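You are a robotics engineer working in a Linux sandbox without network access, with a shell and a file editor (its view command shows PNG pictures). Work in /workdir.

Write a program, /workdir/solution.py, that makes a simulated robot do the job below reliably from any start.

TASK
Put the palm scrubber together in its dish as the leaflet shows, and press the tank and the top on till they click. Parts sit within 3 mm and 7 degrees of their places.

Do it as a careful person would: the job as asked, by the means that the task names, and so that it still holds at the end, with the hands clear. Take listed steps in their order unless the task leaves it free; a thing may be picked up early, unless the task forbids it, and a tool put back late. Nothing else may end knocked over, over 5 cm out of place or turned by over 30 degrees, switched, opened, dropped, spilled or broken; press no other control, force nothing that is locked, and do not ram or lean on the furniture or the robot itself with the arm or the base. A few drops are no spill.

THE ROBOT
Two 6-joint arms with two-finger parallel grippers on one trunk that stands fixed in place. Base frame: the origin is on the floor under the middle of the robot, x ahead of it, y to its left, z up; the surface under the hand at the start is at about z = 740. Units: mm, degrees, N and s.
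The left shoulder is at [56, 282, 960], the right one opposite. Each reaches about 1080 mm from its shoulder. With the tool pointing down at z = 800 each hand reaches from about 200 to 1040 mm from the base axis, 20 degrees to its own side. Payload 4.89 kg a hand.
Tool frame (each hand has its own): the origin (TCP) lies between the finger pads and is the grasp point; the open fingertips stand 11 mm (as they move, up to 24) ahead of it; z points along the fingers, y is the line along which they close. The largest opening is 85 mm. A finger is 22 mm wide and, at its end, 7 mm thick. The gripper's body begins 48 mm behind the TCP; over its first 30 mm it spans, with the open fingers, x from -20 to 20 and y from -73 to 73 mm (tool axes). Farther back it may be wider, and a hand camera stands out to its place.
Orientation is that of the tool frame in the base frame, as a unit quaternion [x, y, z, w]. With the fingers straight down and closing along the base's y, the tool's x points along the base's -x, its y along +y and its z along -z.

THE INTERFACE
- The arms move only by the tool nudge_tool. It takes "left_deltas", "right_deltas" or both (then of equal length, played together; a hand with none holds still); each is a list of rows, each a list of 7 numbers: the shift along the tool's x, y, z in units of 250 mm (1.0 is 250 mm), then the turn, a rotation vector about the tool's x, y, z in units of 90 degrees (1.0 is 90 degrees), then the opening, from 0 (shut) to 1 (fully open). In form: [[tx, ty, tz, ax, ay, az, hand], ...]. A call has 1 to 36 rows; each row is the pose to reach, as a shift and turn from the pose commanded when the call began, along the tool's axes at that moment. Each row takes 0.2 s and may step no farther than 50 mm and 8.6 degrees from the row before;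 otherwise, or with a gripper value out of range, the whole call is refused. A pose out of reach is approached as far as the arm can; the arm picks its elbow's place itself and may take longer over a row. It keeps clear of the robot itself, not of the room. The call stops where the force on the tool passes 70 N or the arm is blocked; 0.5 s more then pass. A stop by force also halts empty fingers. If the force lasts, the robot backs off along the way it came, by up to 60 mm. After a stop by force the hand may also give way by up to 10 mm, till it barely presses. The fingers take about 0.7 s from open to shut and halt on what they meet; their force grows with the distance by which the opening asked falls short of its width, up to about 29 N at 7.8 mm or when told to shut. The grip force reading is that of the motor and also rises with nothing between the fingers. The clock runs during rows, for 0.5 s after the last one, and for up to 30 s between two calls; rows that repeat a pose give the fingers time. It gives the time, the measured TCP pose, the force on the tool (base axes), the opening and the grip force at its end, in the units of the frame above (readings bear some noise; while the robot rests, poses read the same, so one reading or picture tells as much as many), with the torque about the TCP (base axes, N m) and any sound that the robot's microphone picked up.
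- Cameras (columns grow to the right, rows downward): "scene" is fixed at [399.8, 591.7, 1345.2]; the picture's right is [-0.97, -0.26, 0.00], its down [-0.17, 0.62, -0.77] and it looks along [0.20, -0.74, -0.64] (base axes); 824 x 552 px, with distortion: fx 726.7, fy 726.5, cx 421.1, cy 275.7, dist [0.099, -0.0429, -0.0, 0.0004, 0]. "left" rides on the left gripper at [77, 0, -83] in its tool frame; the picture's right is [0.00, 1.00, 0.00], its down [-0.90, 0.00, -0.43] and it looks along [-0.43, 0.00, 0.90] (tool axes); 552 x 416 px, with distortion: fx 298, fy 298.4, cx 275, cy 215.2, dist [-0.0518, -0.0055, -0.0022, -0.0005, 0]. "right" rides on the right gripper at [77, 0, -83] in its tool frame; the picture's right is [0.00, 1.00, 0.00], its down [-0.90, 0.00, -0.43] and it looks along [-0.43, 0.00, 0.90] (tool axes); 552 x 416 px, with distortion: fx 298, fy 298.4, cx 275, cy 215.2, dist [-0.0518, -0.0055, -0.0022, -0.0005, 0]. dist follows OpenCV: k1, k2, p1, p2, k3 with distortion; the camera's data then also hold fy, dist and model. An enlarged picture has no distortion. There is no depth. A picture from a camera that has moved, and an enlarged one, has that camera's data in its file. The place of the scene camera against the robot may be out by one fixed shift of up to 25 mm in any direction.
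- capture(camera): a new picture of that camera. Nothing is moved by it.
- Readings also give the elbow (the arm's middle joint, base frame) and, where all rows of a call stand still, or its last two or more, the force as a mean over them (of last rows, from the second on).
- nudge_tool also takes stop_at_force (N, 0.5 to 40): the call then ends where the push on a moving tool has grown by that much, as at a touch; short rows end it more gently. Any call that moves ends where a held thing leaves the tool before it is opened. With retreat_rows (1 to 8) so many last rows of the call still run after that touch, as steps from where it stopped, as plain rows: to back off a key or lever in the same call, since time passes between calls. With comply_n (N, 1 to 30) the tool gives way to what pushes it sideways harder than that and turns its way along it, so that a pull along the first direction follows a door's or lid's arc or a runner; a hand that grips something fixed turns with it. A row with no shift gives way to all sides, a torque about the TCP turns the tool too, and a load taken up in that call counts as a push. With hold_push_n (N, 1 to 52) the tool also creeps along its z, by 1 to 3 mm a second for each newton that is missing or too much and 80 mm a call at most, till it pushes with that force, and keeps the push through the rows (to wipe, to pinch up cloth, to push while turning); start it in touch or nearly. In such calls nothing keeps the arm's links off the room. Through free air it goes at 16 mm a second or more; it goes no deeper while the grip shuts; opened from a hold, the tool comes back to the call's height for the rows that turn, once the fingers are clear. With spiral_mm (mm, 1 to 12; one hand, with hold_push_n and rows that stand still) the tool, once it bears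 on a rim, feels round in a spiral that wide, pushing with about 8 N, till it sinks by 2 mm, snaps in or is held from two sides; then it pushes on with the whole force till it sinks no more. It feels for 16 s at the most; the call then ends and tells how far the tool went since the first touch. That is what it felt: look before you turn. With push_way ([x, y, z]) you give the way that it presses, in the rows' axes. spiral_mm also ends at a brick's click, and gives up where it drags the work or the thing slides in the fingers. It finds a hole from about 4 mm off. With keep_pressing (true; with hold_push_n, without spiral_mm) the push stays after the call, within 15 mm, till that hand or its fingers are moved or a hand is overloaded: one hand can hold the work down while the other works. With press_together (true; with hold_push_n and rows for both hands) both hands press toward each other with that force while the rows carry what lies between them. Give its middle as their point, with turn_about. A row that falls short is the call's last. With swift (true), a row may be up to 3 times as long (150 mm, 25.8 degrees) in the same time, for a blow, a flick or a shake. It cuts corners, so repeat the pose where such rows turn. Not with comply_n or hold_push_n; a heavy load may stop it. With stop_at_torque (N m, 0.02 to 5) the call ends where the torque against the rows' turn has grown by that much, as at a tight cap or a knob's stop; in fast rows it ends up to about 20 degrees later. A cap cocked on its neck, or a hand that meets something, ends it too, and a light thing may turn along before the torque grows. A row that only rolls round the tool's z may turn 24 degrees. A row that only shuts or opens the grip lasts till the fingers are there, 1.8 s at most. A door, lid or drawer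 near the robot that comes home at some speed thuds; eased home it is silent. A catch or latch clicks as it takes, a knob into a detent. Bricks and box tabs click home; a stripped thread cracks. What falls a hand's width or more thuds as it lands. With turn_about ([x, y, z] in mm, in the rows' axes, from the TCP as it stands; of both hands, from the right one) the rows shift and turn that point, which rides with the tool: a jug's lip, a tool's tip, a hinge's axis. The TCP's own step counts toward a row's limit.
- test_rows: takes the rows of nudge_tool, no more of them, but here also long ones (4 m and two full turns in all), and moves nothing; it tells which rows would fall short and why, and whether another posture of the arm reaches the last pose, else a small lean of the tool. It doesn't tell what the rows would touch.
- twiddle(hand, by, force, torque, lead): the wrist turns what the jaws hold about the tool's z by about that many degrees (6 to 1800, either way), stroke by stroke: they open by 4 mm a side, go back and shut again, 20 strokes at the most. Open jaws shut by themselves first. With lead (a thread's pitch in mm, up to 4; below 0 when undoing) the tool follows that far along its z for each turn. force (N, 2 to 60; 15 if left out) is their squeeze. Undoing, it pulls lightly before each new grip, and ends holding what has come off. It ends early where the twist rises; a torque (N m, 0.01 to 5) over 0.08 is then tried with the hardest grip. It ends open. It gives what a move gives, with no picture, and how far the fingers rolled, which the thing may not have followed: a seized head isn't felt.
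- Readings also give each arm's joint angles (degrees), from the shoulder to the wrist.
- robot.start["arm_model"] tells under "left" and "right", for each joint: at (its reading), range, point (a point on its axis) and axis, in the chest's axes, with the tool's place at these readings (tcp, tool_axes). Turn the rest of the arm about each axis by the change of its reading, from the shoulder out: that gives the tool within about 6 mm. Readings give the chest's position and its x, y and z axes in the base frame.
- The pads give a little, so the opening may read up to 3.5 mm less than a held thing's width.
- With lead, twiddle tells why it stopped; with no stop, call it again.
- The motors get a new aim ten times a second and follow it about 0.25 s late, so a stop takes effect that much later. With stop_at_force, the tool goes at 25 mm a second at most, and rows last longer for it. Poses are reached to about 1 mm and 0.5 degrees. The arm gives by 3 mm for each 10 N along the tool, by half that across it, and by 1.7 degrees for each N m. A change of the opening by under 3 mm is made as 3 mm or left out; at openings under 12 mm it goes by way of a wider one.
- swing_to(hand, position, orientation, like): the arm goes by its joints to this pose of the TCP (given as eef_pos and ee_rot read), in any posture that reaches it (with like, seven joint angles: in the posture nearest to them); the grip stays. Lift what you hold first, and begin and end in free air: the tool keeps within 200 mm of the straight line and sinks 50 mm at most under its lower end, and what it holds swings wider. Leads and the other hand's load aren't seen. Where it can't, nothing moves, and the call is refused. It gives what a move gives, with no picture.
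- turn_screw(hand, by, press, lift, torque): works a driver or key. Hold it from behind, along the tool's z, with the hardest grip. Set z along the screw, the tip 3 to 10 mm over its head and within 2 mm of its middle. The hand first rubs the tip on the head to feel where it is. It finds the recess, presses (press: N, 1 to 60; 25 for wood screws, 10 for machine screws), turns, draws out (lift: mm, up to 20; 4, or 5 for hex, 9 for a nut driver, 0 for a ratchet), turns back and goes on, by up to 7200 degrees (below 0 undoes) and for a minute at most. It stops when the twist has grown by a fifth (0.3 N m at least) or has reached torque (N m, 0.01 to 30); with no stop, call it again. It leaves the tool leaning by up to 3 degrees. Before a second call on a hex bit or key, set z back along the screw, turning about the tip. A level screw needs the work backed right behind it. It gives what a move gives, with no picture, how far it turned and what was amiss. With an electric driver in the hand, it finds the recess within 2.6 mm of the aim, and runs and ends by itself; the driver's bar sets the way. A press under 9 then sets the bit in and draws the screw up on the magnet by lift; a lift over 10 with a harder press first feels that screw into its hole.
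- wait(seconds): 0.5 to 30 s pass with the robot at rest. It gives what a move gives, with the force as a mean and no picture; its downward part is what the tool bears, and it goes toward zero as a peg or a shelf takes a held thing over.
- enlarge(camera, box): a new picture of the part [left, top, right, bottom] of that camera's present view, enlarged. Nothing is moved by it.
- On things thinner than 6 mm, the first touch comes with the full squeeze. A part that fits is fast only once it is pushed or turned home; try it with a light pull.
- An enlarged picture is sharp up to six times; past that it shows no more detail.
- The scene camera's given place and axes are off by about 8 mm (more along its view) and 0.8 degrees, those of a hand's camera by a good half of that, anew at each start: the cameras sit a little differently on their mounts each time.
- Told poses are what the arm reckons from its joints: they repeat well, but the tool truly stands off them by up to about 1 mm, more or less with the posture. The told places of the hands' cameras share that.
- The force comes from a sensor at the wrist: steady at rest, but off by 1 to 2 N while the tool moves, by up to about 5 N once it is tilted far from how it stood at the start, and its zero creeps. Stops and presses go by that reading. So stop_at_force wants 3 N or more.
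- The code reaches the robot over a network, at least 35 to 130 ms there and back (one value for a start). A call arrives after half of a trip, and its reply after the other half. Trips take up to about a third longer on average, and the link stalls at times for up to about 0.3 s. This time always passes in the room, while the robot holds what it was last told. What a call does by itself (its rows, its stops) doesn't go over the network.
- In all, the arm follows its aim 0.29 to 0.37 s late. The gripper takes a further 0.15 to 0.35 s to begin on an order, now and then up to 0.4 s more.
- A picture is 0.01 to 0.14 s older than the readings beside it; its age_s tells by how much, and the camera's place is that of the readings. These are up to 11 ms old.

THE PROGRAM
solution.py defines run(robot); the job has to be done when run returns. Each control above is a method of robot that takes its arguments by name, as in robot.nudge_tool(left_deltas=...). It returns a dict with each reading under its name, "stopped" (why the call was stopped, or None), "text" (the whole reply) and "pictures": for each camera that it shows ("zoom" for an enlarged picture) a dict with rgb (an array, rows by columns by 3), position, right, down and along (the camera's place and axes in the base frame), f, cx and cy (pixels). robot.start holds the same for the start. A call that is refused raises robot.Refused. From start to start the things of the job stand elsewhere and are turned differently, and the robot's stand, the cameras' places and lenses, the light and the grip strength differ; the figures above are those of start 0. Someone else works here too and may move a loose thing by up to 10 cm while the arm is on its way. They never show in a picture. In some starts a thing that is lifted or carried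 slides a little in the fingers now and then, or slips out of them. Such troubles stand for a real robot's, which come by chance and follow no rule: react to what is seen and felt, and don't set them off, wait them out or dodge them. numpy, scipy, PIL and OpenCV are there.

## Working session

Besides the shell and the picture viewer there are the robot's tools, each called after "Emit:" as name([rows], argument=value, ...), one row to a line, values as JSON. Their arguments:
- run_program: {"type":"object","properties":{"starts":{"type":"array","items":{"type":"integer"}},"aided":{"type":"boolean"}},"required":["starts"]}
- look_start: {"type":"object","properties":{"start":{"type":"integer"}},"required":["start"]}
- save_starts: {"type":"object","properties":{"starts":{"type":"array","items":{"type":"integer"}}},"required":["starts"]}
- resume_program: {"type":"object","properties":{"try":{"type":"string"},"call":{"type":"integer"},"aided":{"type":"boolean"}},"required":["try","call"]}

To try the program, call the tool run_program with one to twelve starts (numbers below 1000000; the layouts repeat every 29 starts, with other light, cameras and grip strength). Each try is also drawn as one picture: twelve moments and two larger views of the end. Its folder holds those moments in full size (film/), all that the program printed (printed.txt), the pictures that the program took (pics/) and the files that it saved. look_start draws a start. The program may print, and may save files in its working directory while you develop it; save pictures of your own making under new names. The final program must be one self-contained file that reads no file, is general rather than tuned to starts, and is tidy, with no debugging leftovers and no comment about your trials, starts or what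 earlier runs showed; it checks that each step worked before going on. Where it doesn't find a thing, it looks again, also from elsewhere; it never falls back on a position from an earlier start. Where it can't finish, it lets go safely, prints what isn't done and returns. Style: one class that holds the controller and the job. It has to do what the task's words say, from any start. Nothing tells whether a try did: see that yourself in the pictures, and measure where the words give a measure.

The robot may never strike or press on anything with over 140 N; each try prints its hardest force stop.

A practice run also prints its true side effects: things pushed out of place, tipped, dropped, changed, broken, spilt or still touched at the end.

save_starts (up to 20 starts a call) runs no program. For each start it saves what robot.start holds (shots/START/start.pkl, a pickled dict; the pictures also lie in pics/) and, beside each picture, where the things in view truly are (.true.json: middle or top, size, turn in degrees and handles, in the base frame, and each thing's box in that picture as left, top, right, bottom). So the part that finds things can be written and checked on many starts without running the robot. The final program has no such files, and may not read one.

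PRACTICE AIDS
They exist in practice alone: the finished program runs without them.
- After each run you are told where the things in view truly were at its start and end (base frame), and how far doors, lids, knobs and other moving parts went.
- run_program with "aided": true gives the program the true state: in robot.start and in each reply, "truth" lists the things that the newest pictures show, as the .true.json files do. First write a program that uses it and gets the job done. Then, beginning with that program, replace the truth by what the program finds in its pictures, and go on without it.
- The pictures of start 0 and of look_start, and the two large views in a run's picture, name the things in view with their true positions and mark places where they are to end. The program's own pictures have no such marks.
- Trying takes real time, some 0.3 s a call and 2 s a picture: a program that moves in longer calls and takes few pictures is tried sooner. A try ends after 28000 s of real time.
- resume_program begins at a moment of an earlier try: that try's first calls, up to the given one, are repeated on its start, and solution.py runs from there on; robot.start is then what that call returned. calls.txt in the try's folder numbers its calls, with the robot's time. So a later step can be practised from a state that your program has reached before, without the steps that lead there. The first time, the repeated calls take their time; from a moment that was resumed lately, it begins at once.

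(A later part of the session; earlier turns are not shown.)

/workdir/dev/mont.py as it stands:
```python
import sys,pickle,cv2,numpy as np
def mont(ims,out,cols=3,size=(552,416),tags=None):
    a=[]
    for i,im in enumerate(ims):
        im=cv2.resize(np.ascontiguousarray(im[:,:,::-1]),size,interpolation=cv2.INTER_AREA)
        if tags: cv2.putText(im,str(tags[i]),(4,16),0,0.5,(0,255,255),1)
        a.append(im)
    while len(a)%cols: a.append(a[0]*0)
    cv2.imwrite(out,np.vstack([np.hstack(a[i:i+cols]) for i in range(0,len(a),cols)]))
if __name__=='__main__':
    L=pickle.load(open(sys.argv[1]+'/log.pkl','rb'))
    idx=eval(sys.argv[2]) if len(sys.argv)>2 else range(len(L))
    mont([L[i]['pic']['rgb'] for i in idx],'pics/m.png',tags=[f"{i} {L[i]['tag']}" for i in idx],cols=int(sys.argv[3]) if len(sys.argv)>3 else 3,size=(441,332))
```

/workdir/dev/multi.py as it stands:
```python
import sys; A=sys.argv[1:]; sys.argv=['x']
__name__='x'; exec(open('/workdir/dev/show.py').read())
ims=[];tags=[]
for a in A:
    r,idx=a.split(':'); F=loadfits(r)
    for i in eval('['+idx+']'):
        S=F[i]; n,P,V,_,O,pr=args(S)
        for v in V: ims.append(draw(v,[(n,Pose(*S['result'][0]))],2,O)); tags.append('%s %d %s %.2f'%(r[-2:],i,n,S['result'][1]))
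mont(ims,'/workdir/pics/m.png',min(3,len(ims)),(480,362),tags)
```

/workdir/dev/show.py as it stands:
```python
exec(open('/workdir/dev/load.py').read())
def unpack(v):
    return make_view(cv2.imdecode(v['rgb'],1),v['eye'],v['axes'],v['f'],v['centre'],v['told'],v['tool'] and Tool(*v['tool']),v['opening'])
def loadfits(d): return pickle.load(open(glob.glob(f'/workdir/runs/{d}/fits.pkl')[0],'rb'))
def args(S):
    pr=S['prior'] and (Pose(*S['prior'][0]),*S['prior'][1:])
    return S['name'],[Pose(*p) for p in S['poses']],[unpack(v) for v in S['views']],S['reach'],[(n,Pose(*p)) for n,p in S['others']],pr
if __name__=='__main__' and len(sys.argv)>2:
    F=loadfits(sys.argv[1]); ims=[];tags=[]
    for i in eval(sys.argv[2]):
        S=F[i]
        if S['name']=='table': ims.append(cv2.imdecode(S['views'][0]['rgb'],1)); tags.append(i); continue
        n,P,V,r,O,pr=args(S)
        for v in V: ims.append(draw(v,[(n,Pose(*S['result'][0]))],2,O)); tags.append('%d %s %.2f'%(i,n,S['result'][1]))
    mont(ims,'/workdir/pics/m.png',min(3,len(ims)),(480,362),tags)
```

```bash
cd /workdir && cat src/a_head.py src/e_job.py
```

```text
"""Assembles the palm scrubber in its dish: head, valve, seal, tank, spring, top.

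The parts are round, so a pose is the middle of a part's foot and its axis; only the spring shows a spin as well.
Poses come from fitting a part's outline to the edges in the hand cameras' pictures.
Units: mm, degrees and N; the base frame, unless a name says otherwise.
"""
import re
from collections import namedtuple
from contextlib import suppress
from functools import lru_cache
from itertools import product

import cv2
import numpy as np
from scipy.linalg import block_diag
from scipy.ndimage import distance_transform_edt
from scipy.optimize import least_squares
from scipy.spatial.transform import Rotation

Pose = namedtuple("Pose", "foot axis spin", defaults=[0.0])
Tool = namedtuple("Tool", "place axes")
Grasp = namedtuple("Grasp", "tool held opening")
View = namedtuple("View", "rgb gradient eye axes f centre told tool opening")
Table = namedtuple("Table", "board axes near right left leaflet facing")
UP = np.array([0.0, 0.0, 1.0])
MAT_Z = 741.0
BOARD_Z = 753.0
BOARD_HALF = np.array([95.0, 195.0])
LEAFLET_LEAN = 30.0
LEAFLET_HEIGHT = 270.0
CLUTTER_HEIGHT = 54.0
SIDE = {"left": 1, "right": -1}
DOWN = np.diag([-1.0, 1.0, -1.0])

# Sections as (radius, height), anticlockwise.
SECTION = {
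    "dish": [(0, 0), (43.5, 0), (45, 4.5), (39.4, 22.5), (30, 22.5), (26.8, 19.5), (26.8, 7), (0, 7)],
    "head": [(0, 0), (25.5, 0), (24, 20), (26.2, 20), (27, 20.8), (27, 26.2), (26.2, 27), (17, 27), (17, 39.2),
             (16.2, 40), (7.4, 40), (6.6, 39.2), (6.6, 27), (0, 27)],
    "valve": [(0, 0), (5, 0), (5.85, 0.9), (5.85, 20.1), (5, 21), (0, 21)],
    "seal": [(18.4, 0), (23.7, 0), (24.5, 0.8), (24.5, 5.2), (23.7, 6), (18.4, 6), (17.6, 5.2), (17.6, 0.8)],
    "tank": [(0, 37), (17.6, 37), (17.6, 1.5), (19.1, 0), (24.2, 0), (25, 0.8), (25, 37.5), (25, 40.7), (24.2, 41.5), (17, 41.5), (17, 51.2),
             (16.2, 52), (11.6, 52), (10.8, 51.2), (10.8, 42), (0, 42)],
    "spring": [(8.6, 0), (9.2, 0), (9.65, 0.5), (9.65, 19.2), (9.2, 19.7), (8.6, 19.7), (8.1, 19.2), (8.1, 0.5)],
    "top": [(0, 21), (17.6, 21), (17.6, 0), (22.2, 0), (23, 0.8), (23, 20.5), (21.5, 23.8), (17.5, 26.8), (10, 29.1), (0, 30)],
}
# Corners of the section that show as lines even where they are not on the silhouette.
CREASES = {"dish": (3, 4, 5), "head": (11,), "valve": (), "seal": (), "tank": (6, 13), "spring": (), "top": (5,)}
BRISTLES = 20.0
WIRE_RADIUS, WIRE_PITCH = 0.77, 4.25
SMALL = ("valve", "spring")
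REVERSIBLE = ("valve", "seal", "spring")
# The share of its outline that has to show before a part counts as seen.
SURE = {"dish": 0.65, "head": 0.65, "valve": 0.65, "seal": 0.65, "tank": 0.6, "spring": 0.55, "top": 0.65}
# The leaflet's order, with the height of each part's foot over the dish's foot, and the part that takes it.
SEAT = {"dish": 0.0, "head": 6.0, "valve": 33.0, "seal": 33.3, "tank": 40.0, "spring": 82.0, "top": 82.0}
SOCKET = {"head": "dish", "valve": "head", "seal": "head", "tank": "head", "spring": "tank", "top": "tank"}
CLICKING = ("tank", "top")
# How far each part slides into or over its socket.
TRAVEL = {"head": 16.0, "valve": 13.0, "seal": 12.7, "tank": 6.0, "spring": 10.0, "top": 10.0}
# The width between the pads, the fingertips' height over the foot for mounting, and the middle of the widest zone.
GRIP_WIDTH = {"head": 53.5, "valve": 12.0, "seal": 7.5, "tank": 49.5, "spring": 20.0, "top": 45.5}
GRIP_HEIGHT = {"head": 19.0, "valve": 11.0, "seal": 1.0, "tank": 20.0, "spring": 8.0, "top": 5.0}
WAIST = {"head": 22.0, "valve": 10.5, "seal": 3.0, "tank": 24.0, "spring": 10.0, "top": 10.0}


# ---------------------------------------------------------------- the job

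class Setback(Exception):
    """A step did not work out."""


class ScrubberJob:
    """Drives the arms, one at a time, and puts the scrubber together."""

    def __init__(self, robot):
        self.robot = robot
        self.readings = robot.start
        self.aim, self.cameras = {}, {}
        for self.hand in SIDE:
            tool = self.aim[self.hand] = self.tool()
            eye, axes = picture_view(robot.start["pictures"][self.hand]).told
            self.cameras[self.hand] = (eye - tool.place) @ tool.axes, axes @ tool.axes
        self.opening = dict.fromkeys(SIDE, 85.0)
        self.mounts = {}
        self.table = None
        self.poses, self.dish_measured = {}, False
        self.stack = ["dish"]
        self.clicked = set()
        self.working_on, self.presses, self.regrips = None, 0, 0
        self.load, self.held, self.plumb = None, None, None

    # ------------------------------------------------------------ moving

    def tool(self):
        return Tool(np.array(self.readings[self.hand + "_eef_pos"], float),
                    Rotation.from_quat(self.readings[self.hand + "_ee_rot"]).as_matrix())

    def force(self):
        return np.array(self.readings[self.hand + "_force"], float)

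    def width(self):
        return self.readings[self.hand + "_grip_width"]

    def move(self, tool, step=35.0, rest=0, **options):
        """Takes the working hand straight to a pose. Tells whether it got there without a stop."""
        tools = path(self.hand, self.aim[self.hand], tool, step) + [tool] * rest
        for first in range(0, len(tools), 16):
            start, leg = self.aim[self.hand], tools[first:first + 16]
            rows = [[*((t.place - start.place) @ start.axes / 250), *(turn_between(start, t) / 90),
                     self.opening[self.hand] / 85] for t in leg]
            reply = self.readings = self.robot.nudge_tool(**{self.hand + "_deltas": np.array(rows).tolist()}, **options)
            self.follow(leg[-1], reply["stopped"] or "commanded" in reply["text"] or "hold_push_n" in options)
            if re.search(r"heard:.*(snap|click)", reply["text"]):
                self.clicked.add(self.working_on)
            if self.load and self.width() < GRIP_WIDTH[self.load] - 4:
                self.load = None
                raise Setback("it slipped out of the fingers")
            if reply["stopped"]:
                return False
        return True

    def follow(self, wanted, reset):
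        """Keeps track of the commanded pose, which rows start from and the measured pose only hints at."""
        measured = self.tool()
        gap, twist = measured.place - wanted.place, turn_between(wanted, measured)
        share = 1.0 if reset or np.linalg.norm(gap) > 2.5 else 0.4
        self.aim[self.hand] = Tool(wanted.place + share * gap,
                                   wanted.axes @ Rotation.from_rotvec(np.radians(share * twist)).as_matrix())

    def feel(self, tool, force=4.0, step=5.0):
        """Goes slowly toward a pose and stops at a touch. Gives how far it fell short."""
        self.move(tool, step, stop_at_force=force)
        return np.linalg.norm(self.tool().place - tool.place)

    def set_fingers(self, opening):
        self.opening[self.hand] = opening
        self.move(self.aim[self.hand])

    def others(self, *names):
        return [(name, pose) for name, pose in self.poses.items() if name not in names and name != self.load]

    def bottom(self, tool):
        """The height of the lowest point of the hand and its load."""
        balls = hand_balls(round(min(self.width(), self.opening[self.hand])))
        low = np.min(tool.place[2] + balls[:, :3] @ tool.axes[2] - balls[:, 3])
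        return min(low, lowest(self.load, from_tool(tool, self.held))) if self.load else low

    def travel(self, tool, opening=None):
        """Goes up, over everything on the table and clear of the leaflet, and gently down to a pose."""
        start, things = self.aim[self.hand], self.others()
        level = max([MAT_Z + CLUTTER_HEIGHT] + [highest(*thing) for thing in things]) + 12
        ends = [shifted(t, UP * max(level - self.bottom(t), 0)) for t in (start, tool)]
        sag = max(level - 4 - self.bottom(t) for t in path(self.hand, *ends, 30))
        ends = [shifted(t, UP * max(sag, 0)) for t in ends]

        def room(route):
            tools = [t for leg in zip(route, route[1:]) for t in path(self.hand, *leg, 30)]
            return min(10, *(clearance(self.hand, t, self.width(), self.table, [])[1] for t in tools))

        detours = [[ends[0], *(shifted(t, self.table.facing * back) for t in ends), ends[1]] for back in (60, 140)]
        route = max([ends, *detours], key=room)
        if route[0].place[2] > start.place[2] + 1:
            self.move(route[0], 15)
        if opening is not None:
            self.opening[self.hand] = opening
        for waypoint in route[1:]:
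            if not self.move(waypoint, 25 if self.load else 40):
                raise Setback("the arm was stopped on its way")
        if route[-1].place[2] > tool.place[2] + 1 and self.feel(tool) > 3:
            raise Setback("something is in the hand's way")

    def park(self):
        """Takes the empty hand up and out to its own side."""
        here = self.aim[self.hand]
        if here.place[2] < 950:
            self.move(shifted(here, [-20, 0, 970 - here.place[2]]), 25)
        self.opening[self.hand] = 85.0
        self.move(Tool(np.array([420.0, 500.0 * SIDE[self.hand], 970.0]), DOWN), 45)

    def switch_to(self, hand):
        if hand != self.hand:
            self.park()
            self.hand = hand

    def use(self, hand):
        """Makes a hand the working one, with the other out of the way and its camera calibrated."""
        self.switch_to(hand)
        if hand not in self.mounts:
            self.calibrate()

    def reaches(self, hand, name, spare=25):
        return in_reach(hand, Tool(np.array([*self.poses[name].foot[:2], 900]), DOWN), spare)

    def hand_for(self, name):
        """The hand that reaches a part and, if it can be, the dish too."""
        return max(SIDE, key=lambda hand: (
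            self.reaches(hand, name), self.reaches(hand, "dish"),
            self.reaches(hand, name, 70) + self.reaches(hand, "dish", 70), hand == self.hand))

    # ------------------------------------------------------------ looking

    def picture(self, box):
        picture = self.robot.enlarge(camera=self.hand, box=[float(v) for v in box])["pictures"]["zoom"]
        return picture_view(picture, self.mounts.get(self.hand, np.zeros(6)), self.tool(), self.width())

    def look(self, point, half):
        """A close view, from where the hand is, of what lies within `half` mm of a point."""
        tool, lens = self.tool(), self.robot.start["pictures"][self.hand]
        eye, axes = self.cameras[self.hand]
        eye, axes = mounted((tool.place + tool.axes @ eye, axes @ tool.axes.T), self.mounts.get(self.hand, np.zeros(6)))
        *flat, depth = axes @ (point - eye)
        flat = np.array(flat) / depth
        size = np.array(lens["rgb"].shape[1::-1], float)
        reach = size / size[1] * np.clip(lens["f"] * half / depth, size[1] / 12, size[1] / 2 - 1)
        centre = (lens["cx"], lens["cy"]) + lens["f"] * flat * (1 + lens.get("dist", [0])[0] * flat @ flat)
        centre = np.clip(centre, reach + 0.1, size - reach - 0.1)
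        return self.picture([*(centre - reach), *(centre + reach)])

    def vantage(self, point, axes, ray, distance):
        """The tool pose from which the camera sees a point along a ray (x and y over z, tool axes), or None."""
        tool = Tool(point - axes @ (unit([*ray, 1]) * distance + self.cameras[self.hand][0]), axes)
        if in_reach(self.hand, tool) and min(clearance(self.hand, tool, 85, self.table, self.others())) > 15:
            return tool
        return None

    def stereo(self, point, half):
        """Two close views of a point, from its two sides."""
        pairs = [((-0.25, -0.33), (-0.25, 0.33)), ((-0.5, -0.33), (-0.5, 0.33)),
                 ((-0.5, 0.0), (-0.5, -0.6 * SIDE[self.hand]))]
        for distance, rays in product((245, 290), pairs):
            tools = [self.vantage(point, DOWN, ray, distance) for ray in rays]
            if all(tools):
                views = []
                for tool in sorted(tools, key=lambda t: np.linalg.norm(t.place - self.aim[self.hand].place)):
                    self.travel(tool, 85)
                    views.append(self.look(point, half))
                return views
        raise Setback("there is no place to look from")

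    def calibrate(self):
        """Finds how the working hand's camera sits on its mount, by looking at one part from all round."""
        ways = [(UP, 0, (-0.3, -0.35), 250), (UP, 0, (-0.3, 0.35), 250), ((1, 0, 0), 20, (-0.2, 0), 260),
                (UP, 65, (-0.3, 0), 235), ((0, 1, 0), 22, (-0.3, 0), 260), (UP, -65, (-0.3, 0), 235),
                ((1, 0, 0), -20, (-0.2, 0), 260), (UP, 0, (-0.1, 0), 330)]
        for name in sorted(self.poses, key=RADIUS.get, reverse=True):
            centre = middle(name, self.poses[name])
            tools = [self.vantage(centre, turn(axis, by) @ DOWN, ray, far)
                     or self.vantage(centre, turn(axis, by) @ DOWN, ray, far + 60) for axis, by, ray, far in ways]
            if name in self.stack[1:] or self.poses[name].axis[2] < 0.8 or tools.count(None) > 2:
                continue
            sightings = []
            for tool in filter(None, tools):
                self.travel(tool, 85)
                view = self.look(centre, RADIUS[name] + 25)
                pose, share = search(name, [about_middle(name, centre, axis) for axis in directions(12, 36)], [view], 28,
                                     [(other, self.poses[other]) for other in self.stack[1:]])
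                if share > SURE[name] + 0.1:
                    sightings.append((view, pose))
            while len(sightings) >= 5:
                mount, misfits = calibration(name, *zip(*sightings))
                trace("calibration", self.hand, name, mount[:3], np.degrees(mount[3:]), misfits)
                if misfits.max() < 4:
                    self.mounts[self.hand] = mount
                    return
                del sightings[np.argmax(misfits)]
            break
        raise Setback("the hand's camera could not be calibrated")

    def view_from_above(self, point):
        tool = Tool(np.array([point[0] - 38, point[1], 1118.0]), DOWN)
        while not in_reach(self.hand, tool):
            tool = shifted(tool, 10 * unit([450, 430 * SIDE[self.hand], 1118] - tool.place))
        if self.table:
            self.travel(tool, None if self.load else 85)
        else:
            self.move(tool, 45)
        height, width = self.robot.start["pictures"][self.hand]["rgb"].shape[:2]
        return mosaic([self.picture(np.array([u, v, u + 0.335, v + 0.335]) * [width, height, width, height])
                       for v, u in product((0.315, 0.0), (0.3325, 0.015, 0.65))])

    def find_work(self):
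        """Looks down from one place after another till the board shows, and takes the hand on its side."""
        for self.hand in SIDE:
            self.park()
        for point in ((650, 0), (650, -200), (650, 200), (800, 0), (500, 0)):
< truncated lines 287-374 >
...s * [1, 1, 0]))
            natural, met = search(name, [natural], views, 14, self.hiding(name), (natural, np.eye(3), [9] * 3, [0.02, 0.02, 9]))
            trace("natural", met, error(name, natural), "free", share, error(name, pose))
            pose, share = (natural, met) if met > share - (0.1 if on_dish else 0.02) else (pose, share)
        trace("inspect", name, share, error(name, pose))
        if share >= SURE[name]:
            self.note(name, pose)
        return share >= SURE[name]

    def hiding(self, name):
        """The mounted parts that may stand between the camera and a part."""
        return [(other, self.poses[other]) for other in self.stack if other != name]

    def locate(self, name):
        """Measures a part where it was last; failing that, wherever it shows from above, or on the dish."""
        if name in self.poses and self.inspect(name):
            return
        if any(name in found and self.inspect(name) for found in self.surveys(name)):
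            return
        self.poses[name] = self.seat(name)
        if not self.inspect(name):
            raise Setback("it is not to be seen")

    def sight_load(self):
        """Measures how the load sits in the fingers. Tells whether that is still as it was taken."""
        name, tool = self.load, self.tool()
        expected = from_tool(tool, self.held)
        centre = middle(name, expected)
        view = self.look(centre, RADIUS[name] * 1.3 + 10)
        # The closing fingers may shove a part along the table, the seal most of all, but they do not lift it.
        level = frame(tool.axes @ self.plumb, tool.axes[:, 0])
        firm, share = search(name, [expected], [view], 3, prior=(expected, level, [1, 1, 0.05], [1, 0.2, 1]))
        guesses = [about_middle(name, centre, turn(tool.axes[:, 1], a) @ expected.axis) for a in range(-30, 31, 6)]
        loose, met = search(name, [firm] + guesses, [view], 10, prior=(expected, tool.axes, [2, 1, 2], [1, 4, 1]))
        trace("load", name, share, (middle(name, firm) - centre) @ tool.axes, angle(firm.axis, expected.axis), error(name, firm), "loose", met, (middle(name, loose) - centre) @ tool.axes, angle(loose.axis, expected.axis))
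        steady = share > met - 0.12 and np.linalg.norm(middle(name, firm) - centre) < (7 if name == "seal" else 2)
        if met > SURE[name] * 0.75:
            self.held = to_tool(tool, firm if steady else loose)
        return steady

    def sight_socket(self, name):
        """Measures the part that is to take the load. Tells whether it is where it was."""
        socket = SOCKET[name]
        expected = self.poses[socket]
        view = self.look(expected.foot + expected.axis * HEIGHT[socket] * 0.7, RADIUS[socket] + 16)
        pose, share = search(socket, [expected], [view], 8, self.hiding(socket) + [(name, from_tool(self.tool(), self.held))],
                             (expected, np.eye(3), [3, 3, 0.15], [0.1, 0.1, 1]))
        trace("socket", socket, share, pose.foot - expected.foot, angle(pose.axis, UP), error(socket, pose))
        if share > SURE[socket] * 0.85:
            self.poses[socket] = pose
            self.place_stack(self.seat("dish", socket))
        return share > SURE[socket] * 0.85

    # ------------------------------------------------------------ handling

    def pick(self, name, grasp):
        way, pose = grasp.tool.axes[:, 2], self.poses[name]
        ahead = (middle(name, pose) - grasp.tool.place) @ way - tip_ahead(grasp.opening)
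        back = depth_below_middle(name, pose.axis @ frame(way)) - ahead + 8
        self.travel(shifted(grasp.tool, -way * back), grasp.opening)
        for goal in (grasp.tool, None):
            view = self.look(middle(name, pose), RADIUS[name] * 1.3 + 10)
            seen, share = fit(name, pose, [view], self.hiding(name), (pose, np.eye(3), [0.5] * 3, [1] * 3))
            trace("still there", name, share, seen.foot - pose.foot)
            if share < SURE[name] * 0.7 or np.linalg.norm(middle(name, seen) - middle(name, pose)) > 3:
                raise Setback("it has moved")
            if goal and self.feel(goal) > 2:
                raise Setback("something is in the fingers' way")
        self.set_fingers(0)
        trace("grip", name, self.width(), (self.tool().place - grasp.tool.place) @ grasp.tool.axes, self.force())
        if abs(self.width() - GRIP_WIDTH[name]) > 3.5:
            self.set_fingers(grasp.opening)
            raise Setback("the fingers did not close on it")
        held = to_tool(self.tool(), pose)
        self.load, self.held = name, Pose(held.foot + [0, grasp.held.foot[1] - held.foot[1], 0], grasp.held.axis)
        self.plumb = UP @ grasp.tool.axes

    def release(self, spare=12.0):
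        """Opens the fingers a little and draws them back along themselves."""
        name, self.load = self.load, None
        self.poses[name] = from_tool(self.tool(), self.held)
        self.set_fingers(self.width() + spare)
        self.back_off()

    def back_off(self):
        here = self.aim[self.hand]
        self.move(shifted(here, unit(UP - here.axes[:, 2]) * 40), 12)

    def set_down(self, near):
        """Puts the load on a free spot of the board."""
        name = self.load
        tool = stopover(self.hand, name, self.held, near, self.table, self.others())
        if not tool:
            raise Setback("there is no room to set it down")
        goal = from_tool(tool, self.held)
        self.travel(shifted(tool, UP * 25))
        self.sight_load()
        tool = self.tool_for(goal)
        self.feel(shifted(tool, UP * 5))
        short = self.feel(shifted(tool, UP * -3), 3.5, 1.5)
        trace("set down", name, short, self.force())
        self.release()

    def tool_for(self, goal):
        """The tool pose, turned as little as can be, at which the load has the pose `goal`."""
        axes = self.aim[self.hand].axes
        axes = swing(axes @ self.held.axis, goal.axis) @ axes
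        return Tool(goal.foot - axes @ self.held.foot, axes)

    def fetch(self, name):
        """Takes a part up. Tells whether it can go straight to its seat; if not, it has been set down more handily."""
        pose, things = self.poses[name], self.others(name)
        for purpose in ("mount",) if name == "seal" else ("mount", "stand", "lay"):
            direct = purpose == "mount" and self.reaches(self.hand, "dish")
            near = self.poses["dish"].foot * [0.9, 0, 1] if purpose == "mount" else pose.foot
            for grasp in grasps(self.hand, name, pose, purpose, self.table, things):
                if direct or stopover(self.hand, name, grasp.held, near, self.table, things):
                    trace("grasp", name, purpose, self.hand, grasp.held, grasp.opening, "roll", roll(self.hand, grasp.tool), grasp.tool.axes[:, 2], clearance(self.hand, grasp.tool, grasp.opening, self.table, things))
                    self.pick(name, grasp)
                    if not direct:
                        self.set_down(near)
                    return direct
        raise Setback("the fingers cannot get at it")

    def insert(self, name):
        """Carries the load to its seat, lowers it home and lets go."""
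        _, tool = best_tool(self.hand, self.held, self.seat(name), GRIP_WIDTH[name] + 12, self.table, self.others(*self.stack))
        if not tool:
            raise Setback("the hand cannot get at its seat")
        over = max(highest(other, self.poses[other]) for other in self.stack) - self.seat(name).foot[2]
        aside = -unit(tool.axes[:, 0] * [1, 1, 0]) * (RADIUS[name] + 20)
        self.travel(shifted(tool, UP * max(over + 16, 50) + aside))
        if not self.sight_socket(name):
            self.dish_measured = False
            self.survey(["dish"])
            raise Setback("the dish has moved")
        if not self.sight_load() and self.regrips < 2:
            self.regrips += 1
            raise Setback("it has slid in the fingers")
        seat = self.seat(name)
        home = self.tool_for(seat)
        self.move(shifted(home, seat.axis * (over + 6)), 15)
        if not self.lower(name, home, seat.axis):
            self.move(shifted(home, seat.axis * (over + 6)), 10)
            raise Setback("it does not go in")
        if name in CLICKING and name not in self.clicked:
            self.move(self.aim[self.hand], rest=8, hold_push_n=30)
        self.release(3.6 if name == "seal" else 10)

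    def lower(self, name, home, axis):
        """Feels the load into its socket, trying all round the expected place. Tells whether it went in.

        The fingers cannot follow the valve, the seal and the spring all the way; these slide the rest by themselves.
        """
        end = TRAVEL[name] - GRIP_HEIGHT[name] + 1.5 * (name in SMALL) if name in (*SMALL, "seal") else 0
        around = [far * heading(a + skew) for far, skew in ((1.4, 0), (2.5, 30)) for a in range(0, 360, 60)]
        for offset in [np.zeros(3), *around]:
            above = shifted(home, offset + axis * (TRAVEL[name] + 2.5))
            self.move(above, 6)
            self.feel(shifted(home, offset + axis * (end if name in SMALL else end - 2)), 4 if name == "seal" else 6, 2.5)
            trace("lower", name, "offset", offset, "at", self.tool().place - home.place, "short", (self.tool().place - home.place) @ axis - end)
            if (self.tool().place - home.place) @ axis < end + 2.5:
                return True
            self.move(above, 6)
        return False

    def press(self, name):
        """Pushes a part that has entered its socket down with the fingertips."""
        opening = {"head": 16, "valve": 0, "seal": 37, "tank": 20, "spring": 6, "top": 0}[name]
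        seat = self.seat(name)
        under = Pose(np.array([0, 0, tip_ahead(opening) + HEIGHT[name]]), -UP)
        _, home = best_tool(self.hand, under, seat, opening, self.table, self.others(name, *self.stack))
        if not home:
            raise Setback("the hand cannot get at its seat")
        lean = np.cross(seat.axis, self.poses[name].axis)
        if np.linalg.norm(lean) > 0.04:
            home = Tool(home.place, frame(-seat.axis, lean * np.sign(lean @ home.axes[:, 0])))
        self.travel(shifted(home, seat.axis * 28), opening)
        short = self.feel(shifted(home, seat.axis * -2), 8, 2.5)
        trace("press", name, short - 2, self.force())
        if name in CLICKING:
            self.move(self.aim[self.hand], rest=8, hold_push_n=32)
        self.back_off()

    def steady_dish(self):
        """Draws the dish onto the board if it leans or hangs over the edge so far that it could tip."""
        drawn = np.zeros(3)
        for _ in range(2):
            self.locate("dish")
            start = np.array([*middle("dish", self.poses["dish"])[:2], BOARD_Z])
            level = angle(self.poses["dish"].axis, UP) < 3
            if level and not -RADIUS["dish"] < board_margin(self.table, start) < 20:
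                return
            moves = np.array([heading(a) * far for far in range(0, 41, 4) for a in range(0, 360, 15)])
            room = np.min([off_things(self.table, self.others("dish"), start + moves * t + UP * 5) for t in (0.5, 1)], 0)
            gain = np.minimum(board_margin(self.table, start + moves), 30) - np.linalg.norm(moves, axis=1) / 10
            barred = (room < RADIUS["dish"] + 6) | (np.linalg.norm(drawn + moves, axis=1) > 41)
            shift = moves[np.argmax(gain - 100 * barred)]
            drawn += shift
            trace("dish", board_margin(self.table, start), shift)
            if not shift.any():
                return
            axes = min((frame(-UP, v) for v in (shift, -shift)), key=lambda a: abs(roll(self.hand, Tool(start, a))))
            inside = Tool(start + UP * (15 + tip_ahead(0)), axes)
            self.travel(inside, 0)
            self.feel(shifted(inside, shift + unit(shift) * 14.7), 12, 4)
            self.move(shifted(self.aim[self.hand], unit(shift) * -8), 5)
            self.back_off()
            self.place_stack(Pose(start + shift, UP))

    # ------------------------------------------------------------ the order of work

    def misplacement(self, name):
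        """How far a part is from its seat: sideways, upward, and in tilt."""
        seat, pose = self.seat(name), self.poses[name]
        gap = middle(name, pose) - middle(name, seat)
        return np.linalg.norm(np.cross(gap, seat.axis)), gap @ seat.axis, angle(pose.axis, seat.axis)

    def advance(self, name):
        """Looks at a part and does the next thing that it needs. Tells whether it was already in place."""
        if name == "dish":
            self.steady_dish()
            return True
        self.locate(name)
        if not self.dish_measured:
            self.locate("dish")
            return False
        aside, above, tilt = self.misplacement(name)
        trace("state", name, aside, above, tilt, self.clicked)
        if aside < 3 and abs(above) < 2.3 and tilt < 6 and (name in self.clicked or name not in CLICKING):
            self.stack.append(name)
            self.place_stack(self.poses["dish"])
            return True
        if aside < 4 and above < TRAVEL[name] + 2 and tilt < 25 and self.presses < 2:
            self.presses += 1
            self.press(name)
        elif self.fetch(name):
            self.presses = 0
            self.insert(name)
        return False

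    def mount(self, name):
        """Works at a part till it is seen in its place, beginning afresh after each setback."""
        self.working_on, self.presses, self.regrips = name, 0, 0
        trouble = None
        for _ in range(12):
            try:
                if trouble:
                    self.back_off()
                if self.load:
                    self.set_down(self.tool().place)
                if self.advance(name):
                    return
                trouble = None
            except (Setback, self.robot.Refused) as setback:
                trouble = setback
                trace("SETBACK", name, setback)
        raise Setback(f"{name}: {trouble or 'it does not sit right'}")

    def run(self):
        try:
            self.find_work()
            if not self.survey(["dish"]):
                raise Setback("the dish is not to be seen")
            self.use(self.hand_for("dish"))
            self.survey(SEAT)
            for name in SEAT:
                self.mount(name)
            print("The scrubber is put together; the tank and the top have clicked.")
        except (Setback, self.robot.Refused) as trouble:
            print(f"Not done ({trouble}). Still to be mounted:", ", ".join(n for n in SEAT if n not in self.stack))
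        with suppress(Setback, self.robot.Refused):
            if self.load:
                self.set_down(self.tool().place)
        with suppress(Setback, self.robot.Refused):
            if self.load:
                self.feel(shifted(self.tool(), UP * (MAT_Z - self.bottom(self.tool()))))
                self.release()
        self.park()


def run(robot):
    ScrubberJob(robot).run()
```

```bash
cd /workdir && ls runs/023_start50 runs/023_start50/pics | head -40; sed -n 160,175p runs/023_start50/calls.txt | cut -c1-400
```

```text
runs/023_start50:
calls.txt
film
film.png
fits.pkl
out.txt
pics
printed.txt
solution.py

runs/023_start50/pics:
000_left.json
000_left.png
000_right.json
000_right.png
000_scene.json
000_scene.png
005_zoom.json
005_zoom.png
006_zoom.json
006_zoom.png
007_zoom.json
007_zoom.png
008_zoom.json
008_zoom.png
009_zoom.json
009_zoom.png
010_zoom.json
010_zoom.png
014_zoom.json
014_zoom.png
015_zoom.json
015_zoom.png
016_zoom.json
016_zoom.png
017_zoom.json
017_zoom.png
018_zoom.json
018_zoom.png
019_zoom.json
160 222.8 s enlarge
161 225.1 s nudge_tool
162 225.2 s enlarge
163 229.7 s nudge_tool
164 233.8 s nudge_tool
165 233.8 s enlarge
166 235.4 s nudge_tool
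167 235.5 s enlarge
168 236.9 s nudge_tool
169 239.1 s nudge_tool
170 240.5 s nudge_tool
171 241.8 s nudge_tool
172 241.9 s enlarge
173 243.3 s nudge_tool
174 243.4 s enlarge
175 251.3 s nudge_tool
```

```bash
cd /workdir && sed -n 225,325p src/e_job.py
```

```text
                self.switch_to("left" if self.table.board[1] > 0 else "right")
                return
        raise Setback("the board is not to be seen")

    def surveys(self, sought=None):
        """Looks over the table from one place after another and notes where the parts seem to lie. Yields their names.

        The part that is sought comes last, so that none of the others is taken for it.
        """
        for x, y in ((0, 0), (-40, 90), (-40, -90), (70, 0)):
            view = self.view_from_above(((self.table.near + self.table.leaflet[0]) / 2 + x, self.table.board[1] + y))
            if x == y == 0:
                self.table = find_table(view) or self.table
            likely, found = likeness(view, self.table), {}
            for name in sorted(likely, key=lambda n: n == sought != "dish"):
                if name in self.stack[1:] or name == self.load:
                    continue
                riders = self.stack[1:] if name == "dish" else ()
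                pose = find_part(view, self.table, likely[name], name, found, self.poses.get(name), riders)
                if pose:
                    self.note(name, pose)
                    found.update({n: self.poses[n] for n in (name, *riders)})
            yield set(found)

    def survey(self, wanted):
        """Looks over the table till the wanted parts have shown. Tells whether they all have."""
        missing = set(wanted)
        for found in self.surveys():
            missing -= found
            if not missing:
                break
        return not missing

    def note(self, name, pose):
        """Notes a part's pose. If its ends look alike, the top is the end that was up before it toppled."""
        if name == "dish":
            if not self.dish_measured or np.linalg.norm((pose.foot - self.poses["dish"].foot)[:2]) > 6:
                self.place_stack(pose)
                self.dish_measured = False
            return
        if name in REVERSIBLE:
            centre, before = middle(name, pose), self.poses.get(name)
            top = UP
            if abs(pose.axis[2]) < 0.3:
                unmoved = before and abs(before.axis @ pose.axis) > 0.8 and np.linalg.norm(middle(name, before) - centre) < 40
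                outward = (centre - self.table.board) @ self.table.axes / [*BOARD_HALF, np.inf]
                top = before.axis if unmoved else self.table.axes @ outward ** 5
            pose = about_middle(name, centre, pose.axis if pose.axis @ top >= 0 else -pose.axis)
        self.poses[name] = pose

    def place_stack(self, dish):
        self.poses["dish"] = dish
        self.poses.update({name: self.seat(name) for name in self.stack})

    def seat(self, name, base="dish"):
        foot, axis, _ = self.poses[base]
        return Pose(foot + axis * (SEAT[name] - SEAT[base]), axis)

    def inspect(self, name):
        """Measures a part closely where it is thought to be, and the dish if it is on it. Tells whether it is there."""
        self.use(self.hand_for(name))
        centre = middle(name, self.poses[name])
        dish = self.poses["dish"]
        on_dish = np.linalg.norm((centre - dish.foot)[:2]) < 25
        views = self.stereo((centre + dish.foot) / 2, 68) if on_dish else self.stereo(centre, RADIUS[name] * 1.3 + 22)
        if on_dish:
            above = [(other, self.poses[other]) for other in {*self.stack, name} - {"dish"}]
            guesses = [dish] + [about_middle("dish", middle("dish", dish), axis) for axis in directions(9, 18)]
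            pose, share = search("dish", guesses, views, 14, above)
            if angle(pose.axis, UP) < 3:
                level = Pose(np.array([*pose.foot[:2], BOARD_Z if pose.foot[2] > MAT_Z + 6 else MAT_Z]), UP)
                pose, share = fit("dish", pose, views, above, (level, np.eye(3), [3, 3, 0.3], [0.005] * 3))
            trace("inspect dish", share, error("dish", pose))
            if share < SURE["dish"] * (0.75 if above else 1):
                return False
            self.place_stack(pose)
            self.dish_measured = True
        if name == "dish":
            return True
        if name == "valve":
            views = [redness(view) for view in views]
        guesses = [self.poses[name]] + [about_middle(name, centre, axis) for axis in stances(name)]
        pose, share = search(name, guesses, views, 14, self.hiding(name))
        if name in SMALL and (on_dish or abs(pose.axis[2]) < 0.4):
            # In their holes or on their sides these show little of their tilt, so the natural one is tried too.
            natural = self.seat(name) if on_dish else about_middle(name, middle(name, pose), unit(pose.axis * [1, 1, 0]))
            natural, met = search(name, [natural], views, 14, self.hiding(name), (natural, np.eye(3), [9] * 3, [0.02, 0.02, 9]))
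            trace("natural", met, error(name, natural), "free", share, error(name, pose))
            pose, share = (natural, met) if met > share - (0.1 if on_dish else 0.02) else (pose, share)
        trace("inspect", name, share, error(name, pose))
        if share >= SURE[name]:
            self.note(name, pose)
        return share >= SURE[name]

    def hiding(self, name):
        """The mounted parts that may stand between the camera and a part."""
        return [(other, self.poses[other]) for other in self.stack if other != name]

    def locate(self, name):
        """Measures a part where it was last; failing that, wherever it shows from above, or on the dish."""
        if name in self.poses and self.inspect(name):
```

```bash
cd /workdir && ls runs/023_start50/pics | grep -E '^(16|17)' | grep png; grep -n -E 'c16[0-9]|c17[0-4]' runs/023_start50/out.txt | cut -c1-400; cat mont.py; cat dev/z_dev.py
```

```text
162_zoom.png
164_zoom.png
168_zoom.png
169_zoom.png
113:  225 c162 s110 inspect spring 0.91 ERR [-0.3 -1.9  0.4] tilt 0.8/0 at [646.0, -128.0, 763.0]
114:  225 c162 s110 state spring 175.22 -81.55 0.77 {'tank'}
115:  225 c162 s110 grasp spring mount right ([ 0.    0.   32.51] [ 0.  0. -1.] 0.00) 34.00 roll -0.45 [-0.01 -0.   -1.  ] (9.35 38.09)
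116:  234 c165 s111 still there spring 0.96 [-0.14  0.14  0.37]
117:  235 c167 s112 still there spring 0.94 [-0.09  0.01  0.8 ]
118:  237 c168 s112 grip spring 19.60 [ 0.71 -0.33 -0.24] [ 0.9 -0.2 -0.2]
119:  239 c169 s112    > ['stopped in row 7 (right hand): the held thing left the tool; the commanded pose is now the measured one']
120:  239 c169 s112 SETBACK spring it slipped out of the fingers
121:  240 c170 s112    > ['heard: thud, thud']
122:  243 c174 s114 natural 0.14 ERR [459.5 -19.2 711.2] tilt 90.0/90 at [183.0, -116.0, 56.0] free 0.17 ERR [459.6 -17.3 713.3] tilt 75.6/90 at [183.0, -116.0, 56.0]
123:  243 c174 s114 inspect spring 0.17 ERR [459.6 -17.3 713.3] tilt 75.6/90 at [183.0, -116.0, 56.0]
import pickle,numpy as np,cv2
for k,rng in enumerate([range(0,9),range(9,18),range(18,27)]):
    ims=[]
    for s in rng:
        d=pickle.load(open(f'shots/{s}/start.pkl','rb'))
        im=cv2.resize(d['pictures']['scene']['rgb'],(618,414),interpolation=cv2.INTER_AREA)[:,:,::-1].copy()
        cv2.putText(im,str(s),(5,25),0,0.9,(0,255,255),2)
        ims.append(im)
    cv2.imwrite(f'pics/m{k}.png',np.vstack([np.hstack(ims[i:i+3]) for i in (0,3,6)]))


# ======== development only
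import pickle, traceback
np.set_printoptions(precision=2, suppress=True, linewidth=200)
_MOST = 8; _out = open("out.txt", "w"); _T = {}; _S = []; _now = [0, 0]
def trace(*a):
    def f(x):
        if isinstance(x, (float, np.floating)): return "%.2f" % x
        if isinstance(x, tuple): return "(" + " ".join(map(f, x)) + ")"
        return str(x)
    if a[0] == "SETBACK":
        _now.append(1)
        if len(_now) > 2 + _MOST: _out.write("ABORT %s\n" % (a,)); raise KeyError("abort")
    _out.write("%5.0f c%d s%d " % (_now[0], _now[1], len(_S) - 1) + " ".join(map(f, a)) + "\n"); _out.flush()
def error(name, pose):
    t = [t for k, t in _T.items() if k.endswith(name)]
    if not t: return "at %s tilt %.1f" % (middle(name, pose).round(1), angle(pose.axis, UP))
    return "ERR %s tilt %.1f/%d at %s" % ((middle(name, pose) - t[0]["centre"]).round(1), angle(pose.axis, UP), t[0]["tilt"], t[0]["centre"])
class _Robot:
    def __init__(s, r): s.r = r; s.start = r.start; s.Refused = r.Refused
    def __getattr__(s, k):
        def call(**kw):
            r = getattr(s.r, k)(**kw); _now[1] += 1
            _now[0] = r.get("t", _now[0])
            _T.update({t["name"]: t for t in r.get("truth", [])})
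            odd = [l[:150] for l in r["text"].split("\n") if "heard" in l or "short" in l or "commanded" in l and "force on the tool chan" not in l]
            if odd: trace("   >", odd)
            return r
        return call
_search, _fit, _depth = search, fit, [0]
def _pack(v): return dict(v._asdict(), rgb=cv2.imencode(".png", np.clip(v.rgb, 0, 255).astype(np.uint8))[1], gradient=None, tool=v.tool and tuple(v.tool))
def _plain(x): return [_plain(y) for y in x] if isinstance(x, (list, tuple)) else x
def search(name, poses, views, reach, others=(), prior=None):
    _depth[0] += 1; r = _search(name, poses, views, reach, others, prior); _depth[0] -= 1
    _S.append(dict(name=name, poses=_plain(poses), views=[_pack(v) for v in views], reach=reach, others=_plain(others), prior=_plain(prior), result=_plain(r), T=dict(_T)))
    return r
def fit(name, pose, views, others=(), prior=None):
    r = _fit(name, pose, views, others, prior)
    if not _depth[0]: _S.append(dict(name=name, poses=_plain([pose]), views=[_pack(v) for v in views], reach=0, others=_plain(others), prior=_plain(prior), result=_plain(r), T=dict(_T)))
    return r
_find_table = find_table
def find_table(view):
    t = _find_table(view)
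    _S.append(dict(name="table", views=[_pack(view)], result=_plain(t), T=dict(_T))); trace("table", t and (t.board, t.near, t.right, t.left, t.leaflet))
    return t
def run(robot):
    try: ScrubberJob(_Robot(robot)).run()
    except Exception: trace(traceback.format_exc()); print(traceback.format_exc()[-600:])
    pickle.dump(_S, open("fits.pkl", "wb"))
```

```bash
cd /workdir && python3 dev/multi.py 023_start50:110,111,112 && ls runs/023_start50/film
```

```text
00_0s.png
01_41s.png
02_77s.png
03_102s.png
04_128s.png
05_161s.png
06_194s.png
07_242s.png
08_315s.png
09_394s.png
10_465s.png
11_575s.png
```

View /workdir/pics/m.png

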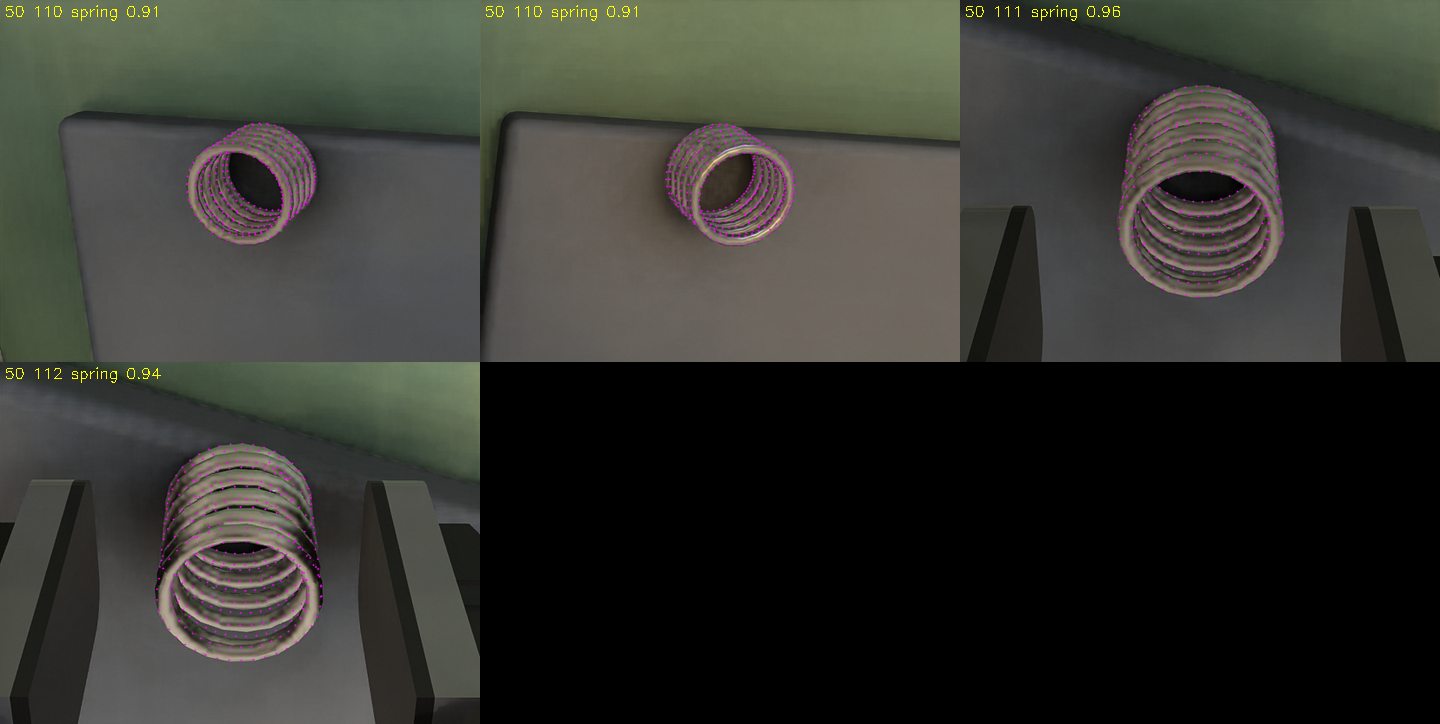

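View /workdir/runs/023_start50/film.png

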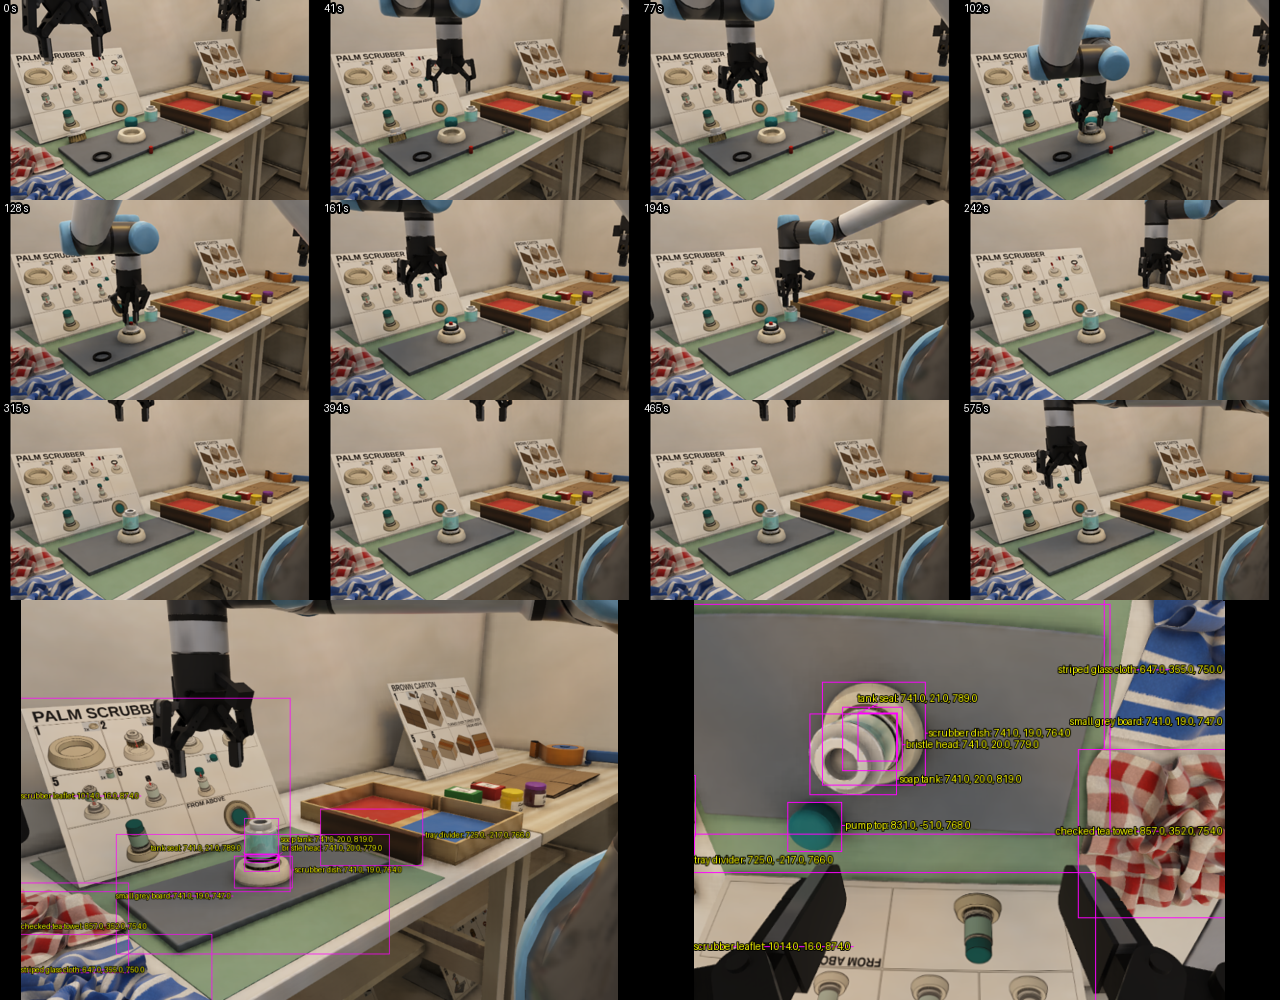

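```bash
cd /workdir && grep -l 'left the tool' runs/*/out.txt; for f in $(grep -l 'left the tool' runs/*/out.txt); do echo $f; grep -B2 -A3 'left the tool' $f | cut -c1-220; done; ls -d runs/* | wc -l; for r in runs/022* runs/023*; do echo $r; grep -E 'SETB|press |offset \[ *-?[12]' $r/out.txt | head -5| cut -c1-200; tail -1 $r/calls.txt; done
```

```text
runs/010_start18/out.txt
runs/011_start16/out.txt
runs/022_start47/out.txt
runs/023_start50/out.txt
runs/010_start18/out.txt
t 41.2 to [638.  173.  816.7] w None  -> [637.7, 173.4, 816.3] [0.0, 1.0, 0.002, -0.002] F [0.2, -0.2, -0.3] w 41.2 1.2 []
   TRUE seal [638.0, 173.0, 794.0] [49.0, 49.0, 6.0] 0 [791.0, 797.0]
t 50.9 to None w 34  -> [636.4, 174.4, 778.9] [-0.001, 1.0, -0.002, 0.001] F [0.5, 0.0, 0.8] w 35.2 3.1 ['stopped in row 1 (right hand): the held thing left the tool; the commanded pose is now the measured one']
t 52.7 to [637.  174.  787.5] w None  -> [637.5, 173.8, 787.1] [0.0, 1.0, -0.002, 0.001] F [0.2, -0.3, -0.4] w 35.2 2.6 []
   TRUE seal [638.0, 174.0, 765.0] [49.0, 49.0, 6.0] 0 [762.0, 768.0]
t 54.4 to [637.  174.  817.5] w None  -> [637.1, 173.7, 816.8] [0.0, 1.0, -0.002, 0.001] F [0.0, 0.2, -0.4] w 35.2 2.9 []
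runs/011_start16/out.txt
   TRUE dish [570.0, 51.0, 764.0] [90.0, 90.0, 22.0] 0 [753.0, 775.0]
  fine 4 [0.2 0.  0.8]
t 108.4 to None w 0  -> [656.5, 196.5, 783.2] [0.001, 1.0, 0.001, 0.001] F [-0.5, 0.1, 1.3] w 0.0 27.3 ['stopped in row 1 (left hand): the held thing left the tool; the commanded pose is now the measured one']
   TRUE seal [657.0, 178.0, 756.0] [49.0, 49.0, 6.0] 0 [753.0, 759.0]
  fine 1 [-0.1 -0.1 -0.7]
   TRUE seal [657.0, 178.0, 756.0] [49.0, 49.0, 6.0] 0 [753.0, 759.0]
runs/022_start47/out.txt
  236 c160 s92 still there tank 0.86 [ 0.21  0.19 -0.47]
  239 c161 s92 grip tank 49.60 [ 0.11 -0.43  0.28] [ 1.1 -0.9  2.1]
  240 c162 s92    > ['stopped in row 5 (right hand): the held thing left the tool; the commanded pose is now the measured one']
  240 c162 s92 SETBACK tank it slipped out of the fingers
  247 c167 s93 inspect tank 0.12 ERR [-56.1   1.1  33.8] tilt 18.3/0 at [743.0, -42.0, 779.0]
  251 c174 s94 table ([664.3  11.8 753. ] 446.30 -200.20 239.80 [805.29  10.57 741.  ])
runs/023_start50/out.txt
  235 c167 s112 still there spring 0.94 [-0.09  0.01  0.8 ]
  237 c168 s112 grip spring 19.60 [ 0.71 -0.33 -0.24] [ 0.9 -0.2 -0.2]
  239 c169 s112    > ['stopped in row 7 (right hand): the held thing left the tool; the commanded pose is now the measured one']
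  239 c169 s112 SETBACK spring it slipped out of the fingers
  240 c170 s112    > ['heard: thud, thud']
  243 c174 s114 natural 0.14 ERR [459.5 -19.2 711.2] tilt 90.0/90 at [183.0, -116.0, 56.0] free 0.17 ERR [459.6 -17.3 713.3] tilt 75.6/90 at [183.0, -116.0, 56.0]
52
runs/022_start46
   97 c59 s56 SETBACK head it has slid in the fingers
  117 c75 s60 SETBACK head it has moved
273 425.8 s nudge_tool
runs/022_start47
  240 c162 s92 SETBACK tank it slipped out of the fingers
  310 c205 s114 SETBACK spring it has moved
268 410.9 s nudge_tool
runs/023_start36
  106 c76 s57 SETBACK head it has slid in the fingers
  300 c218 s112 SETBACK top it has slid in the fingers
  339 c242 s120 SETBACK top it has slid in the fingers
  403 c279 s131 press top -0.45 [-1.2 -1.1  2.7]
287 415.2 s nudge_tool
runs/023_start40
   95 c68 s58 SETBACK head it has slid in the fingers
  316 c228 s119 SETBACK top it has slid in the fingers
265 374.5 s nudge_tool
runs/023_start41
  105 c69 s62 SETBACK head it has slid in the fingers
  127 c85 s66 SETBACK head it has moved
260 380.2 s nudge_tool
runs/023_start49
   69 c50 s50 SETBACK head it has moved
  272 c196 s123 lower spring offset [1.4 0.  0. ] at [1.78 0.48 3.21] short -0.29
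  307 c216 s133 SETBACK top it has slid in the fingers
253 366.4 s nudge_tool
runs/023_start50
  239 c169 s112 SETBACK spring it slipped out of the fingers
  278 c206 s149 SETBACK spring it is not to be seen
  323 c243 s189 SETBACK spring it is not to be seen
  365 c280 s228 SETBACK spring it is not to be seen
  406 c317 s267 SETBACK spring it is not to be seen
465 575.2 s enlarge
runs/023_start51
197 275.8 s nudge_tool
runs/023_start52
243 352.9 s nudge_tool
runs/023_start54
188 257.4 s nudge_tool
```

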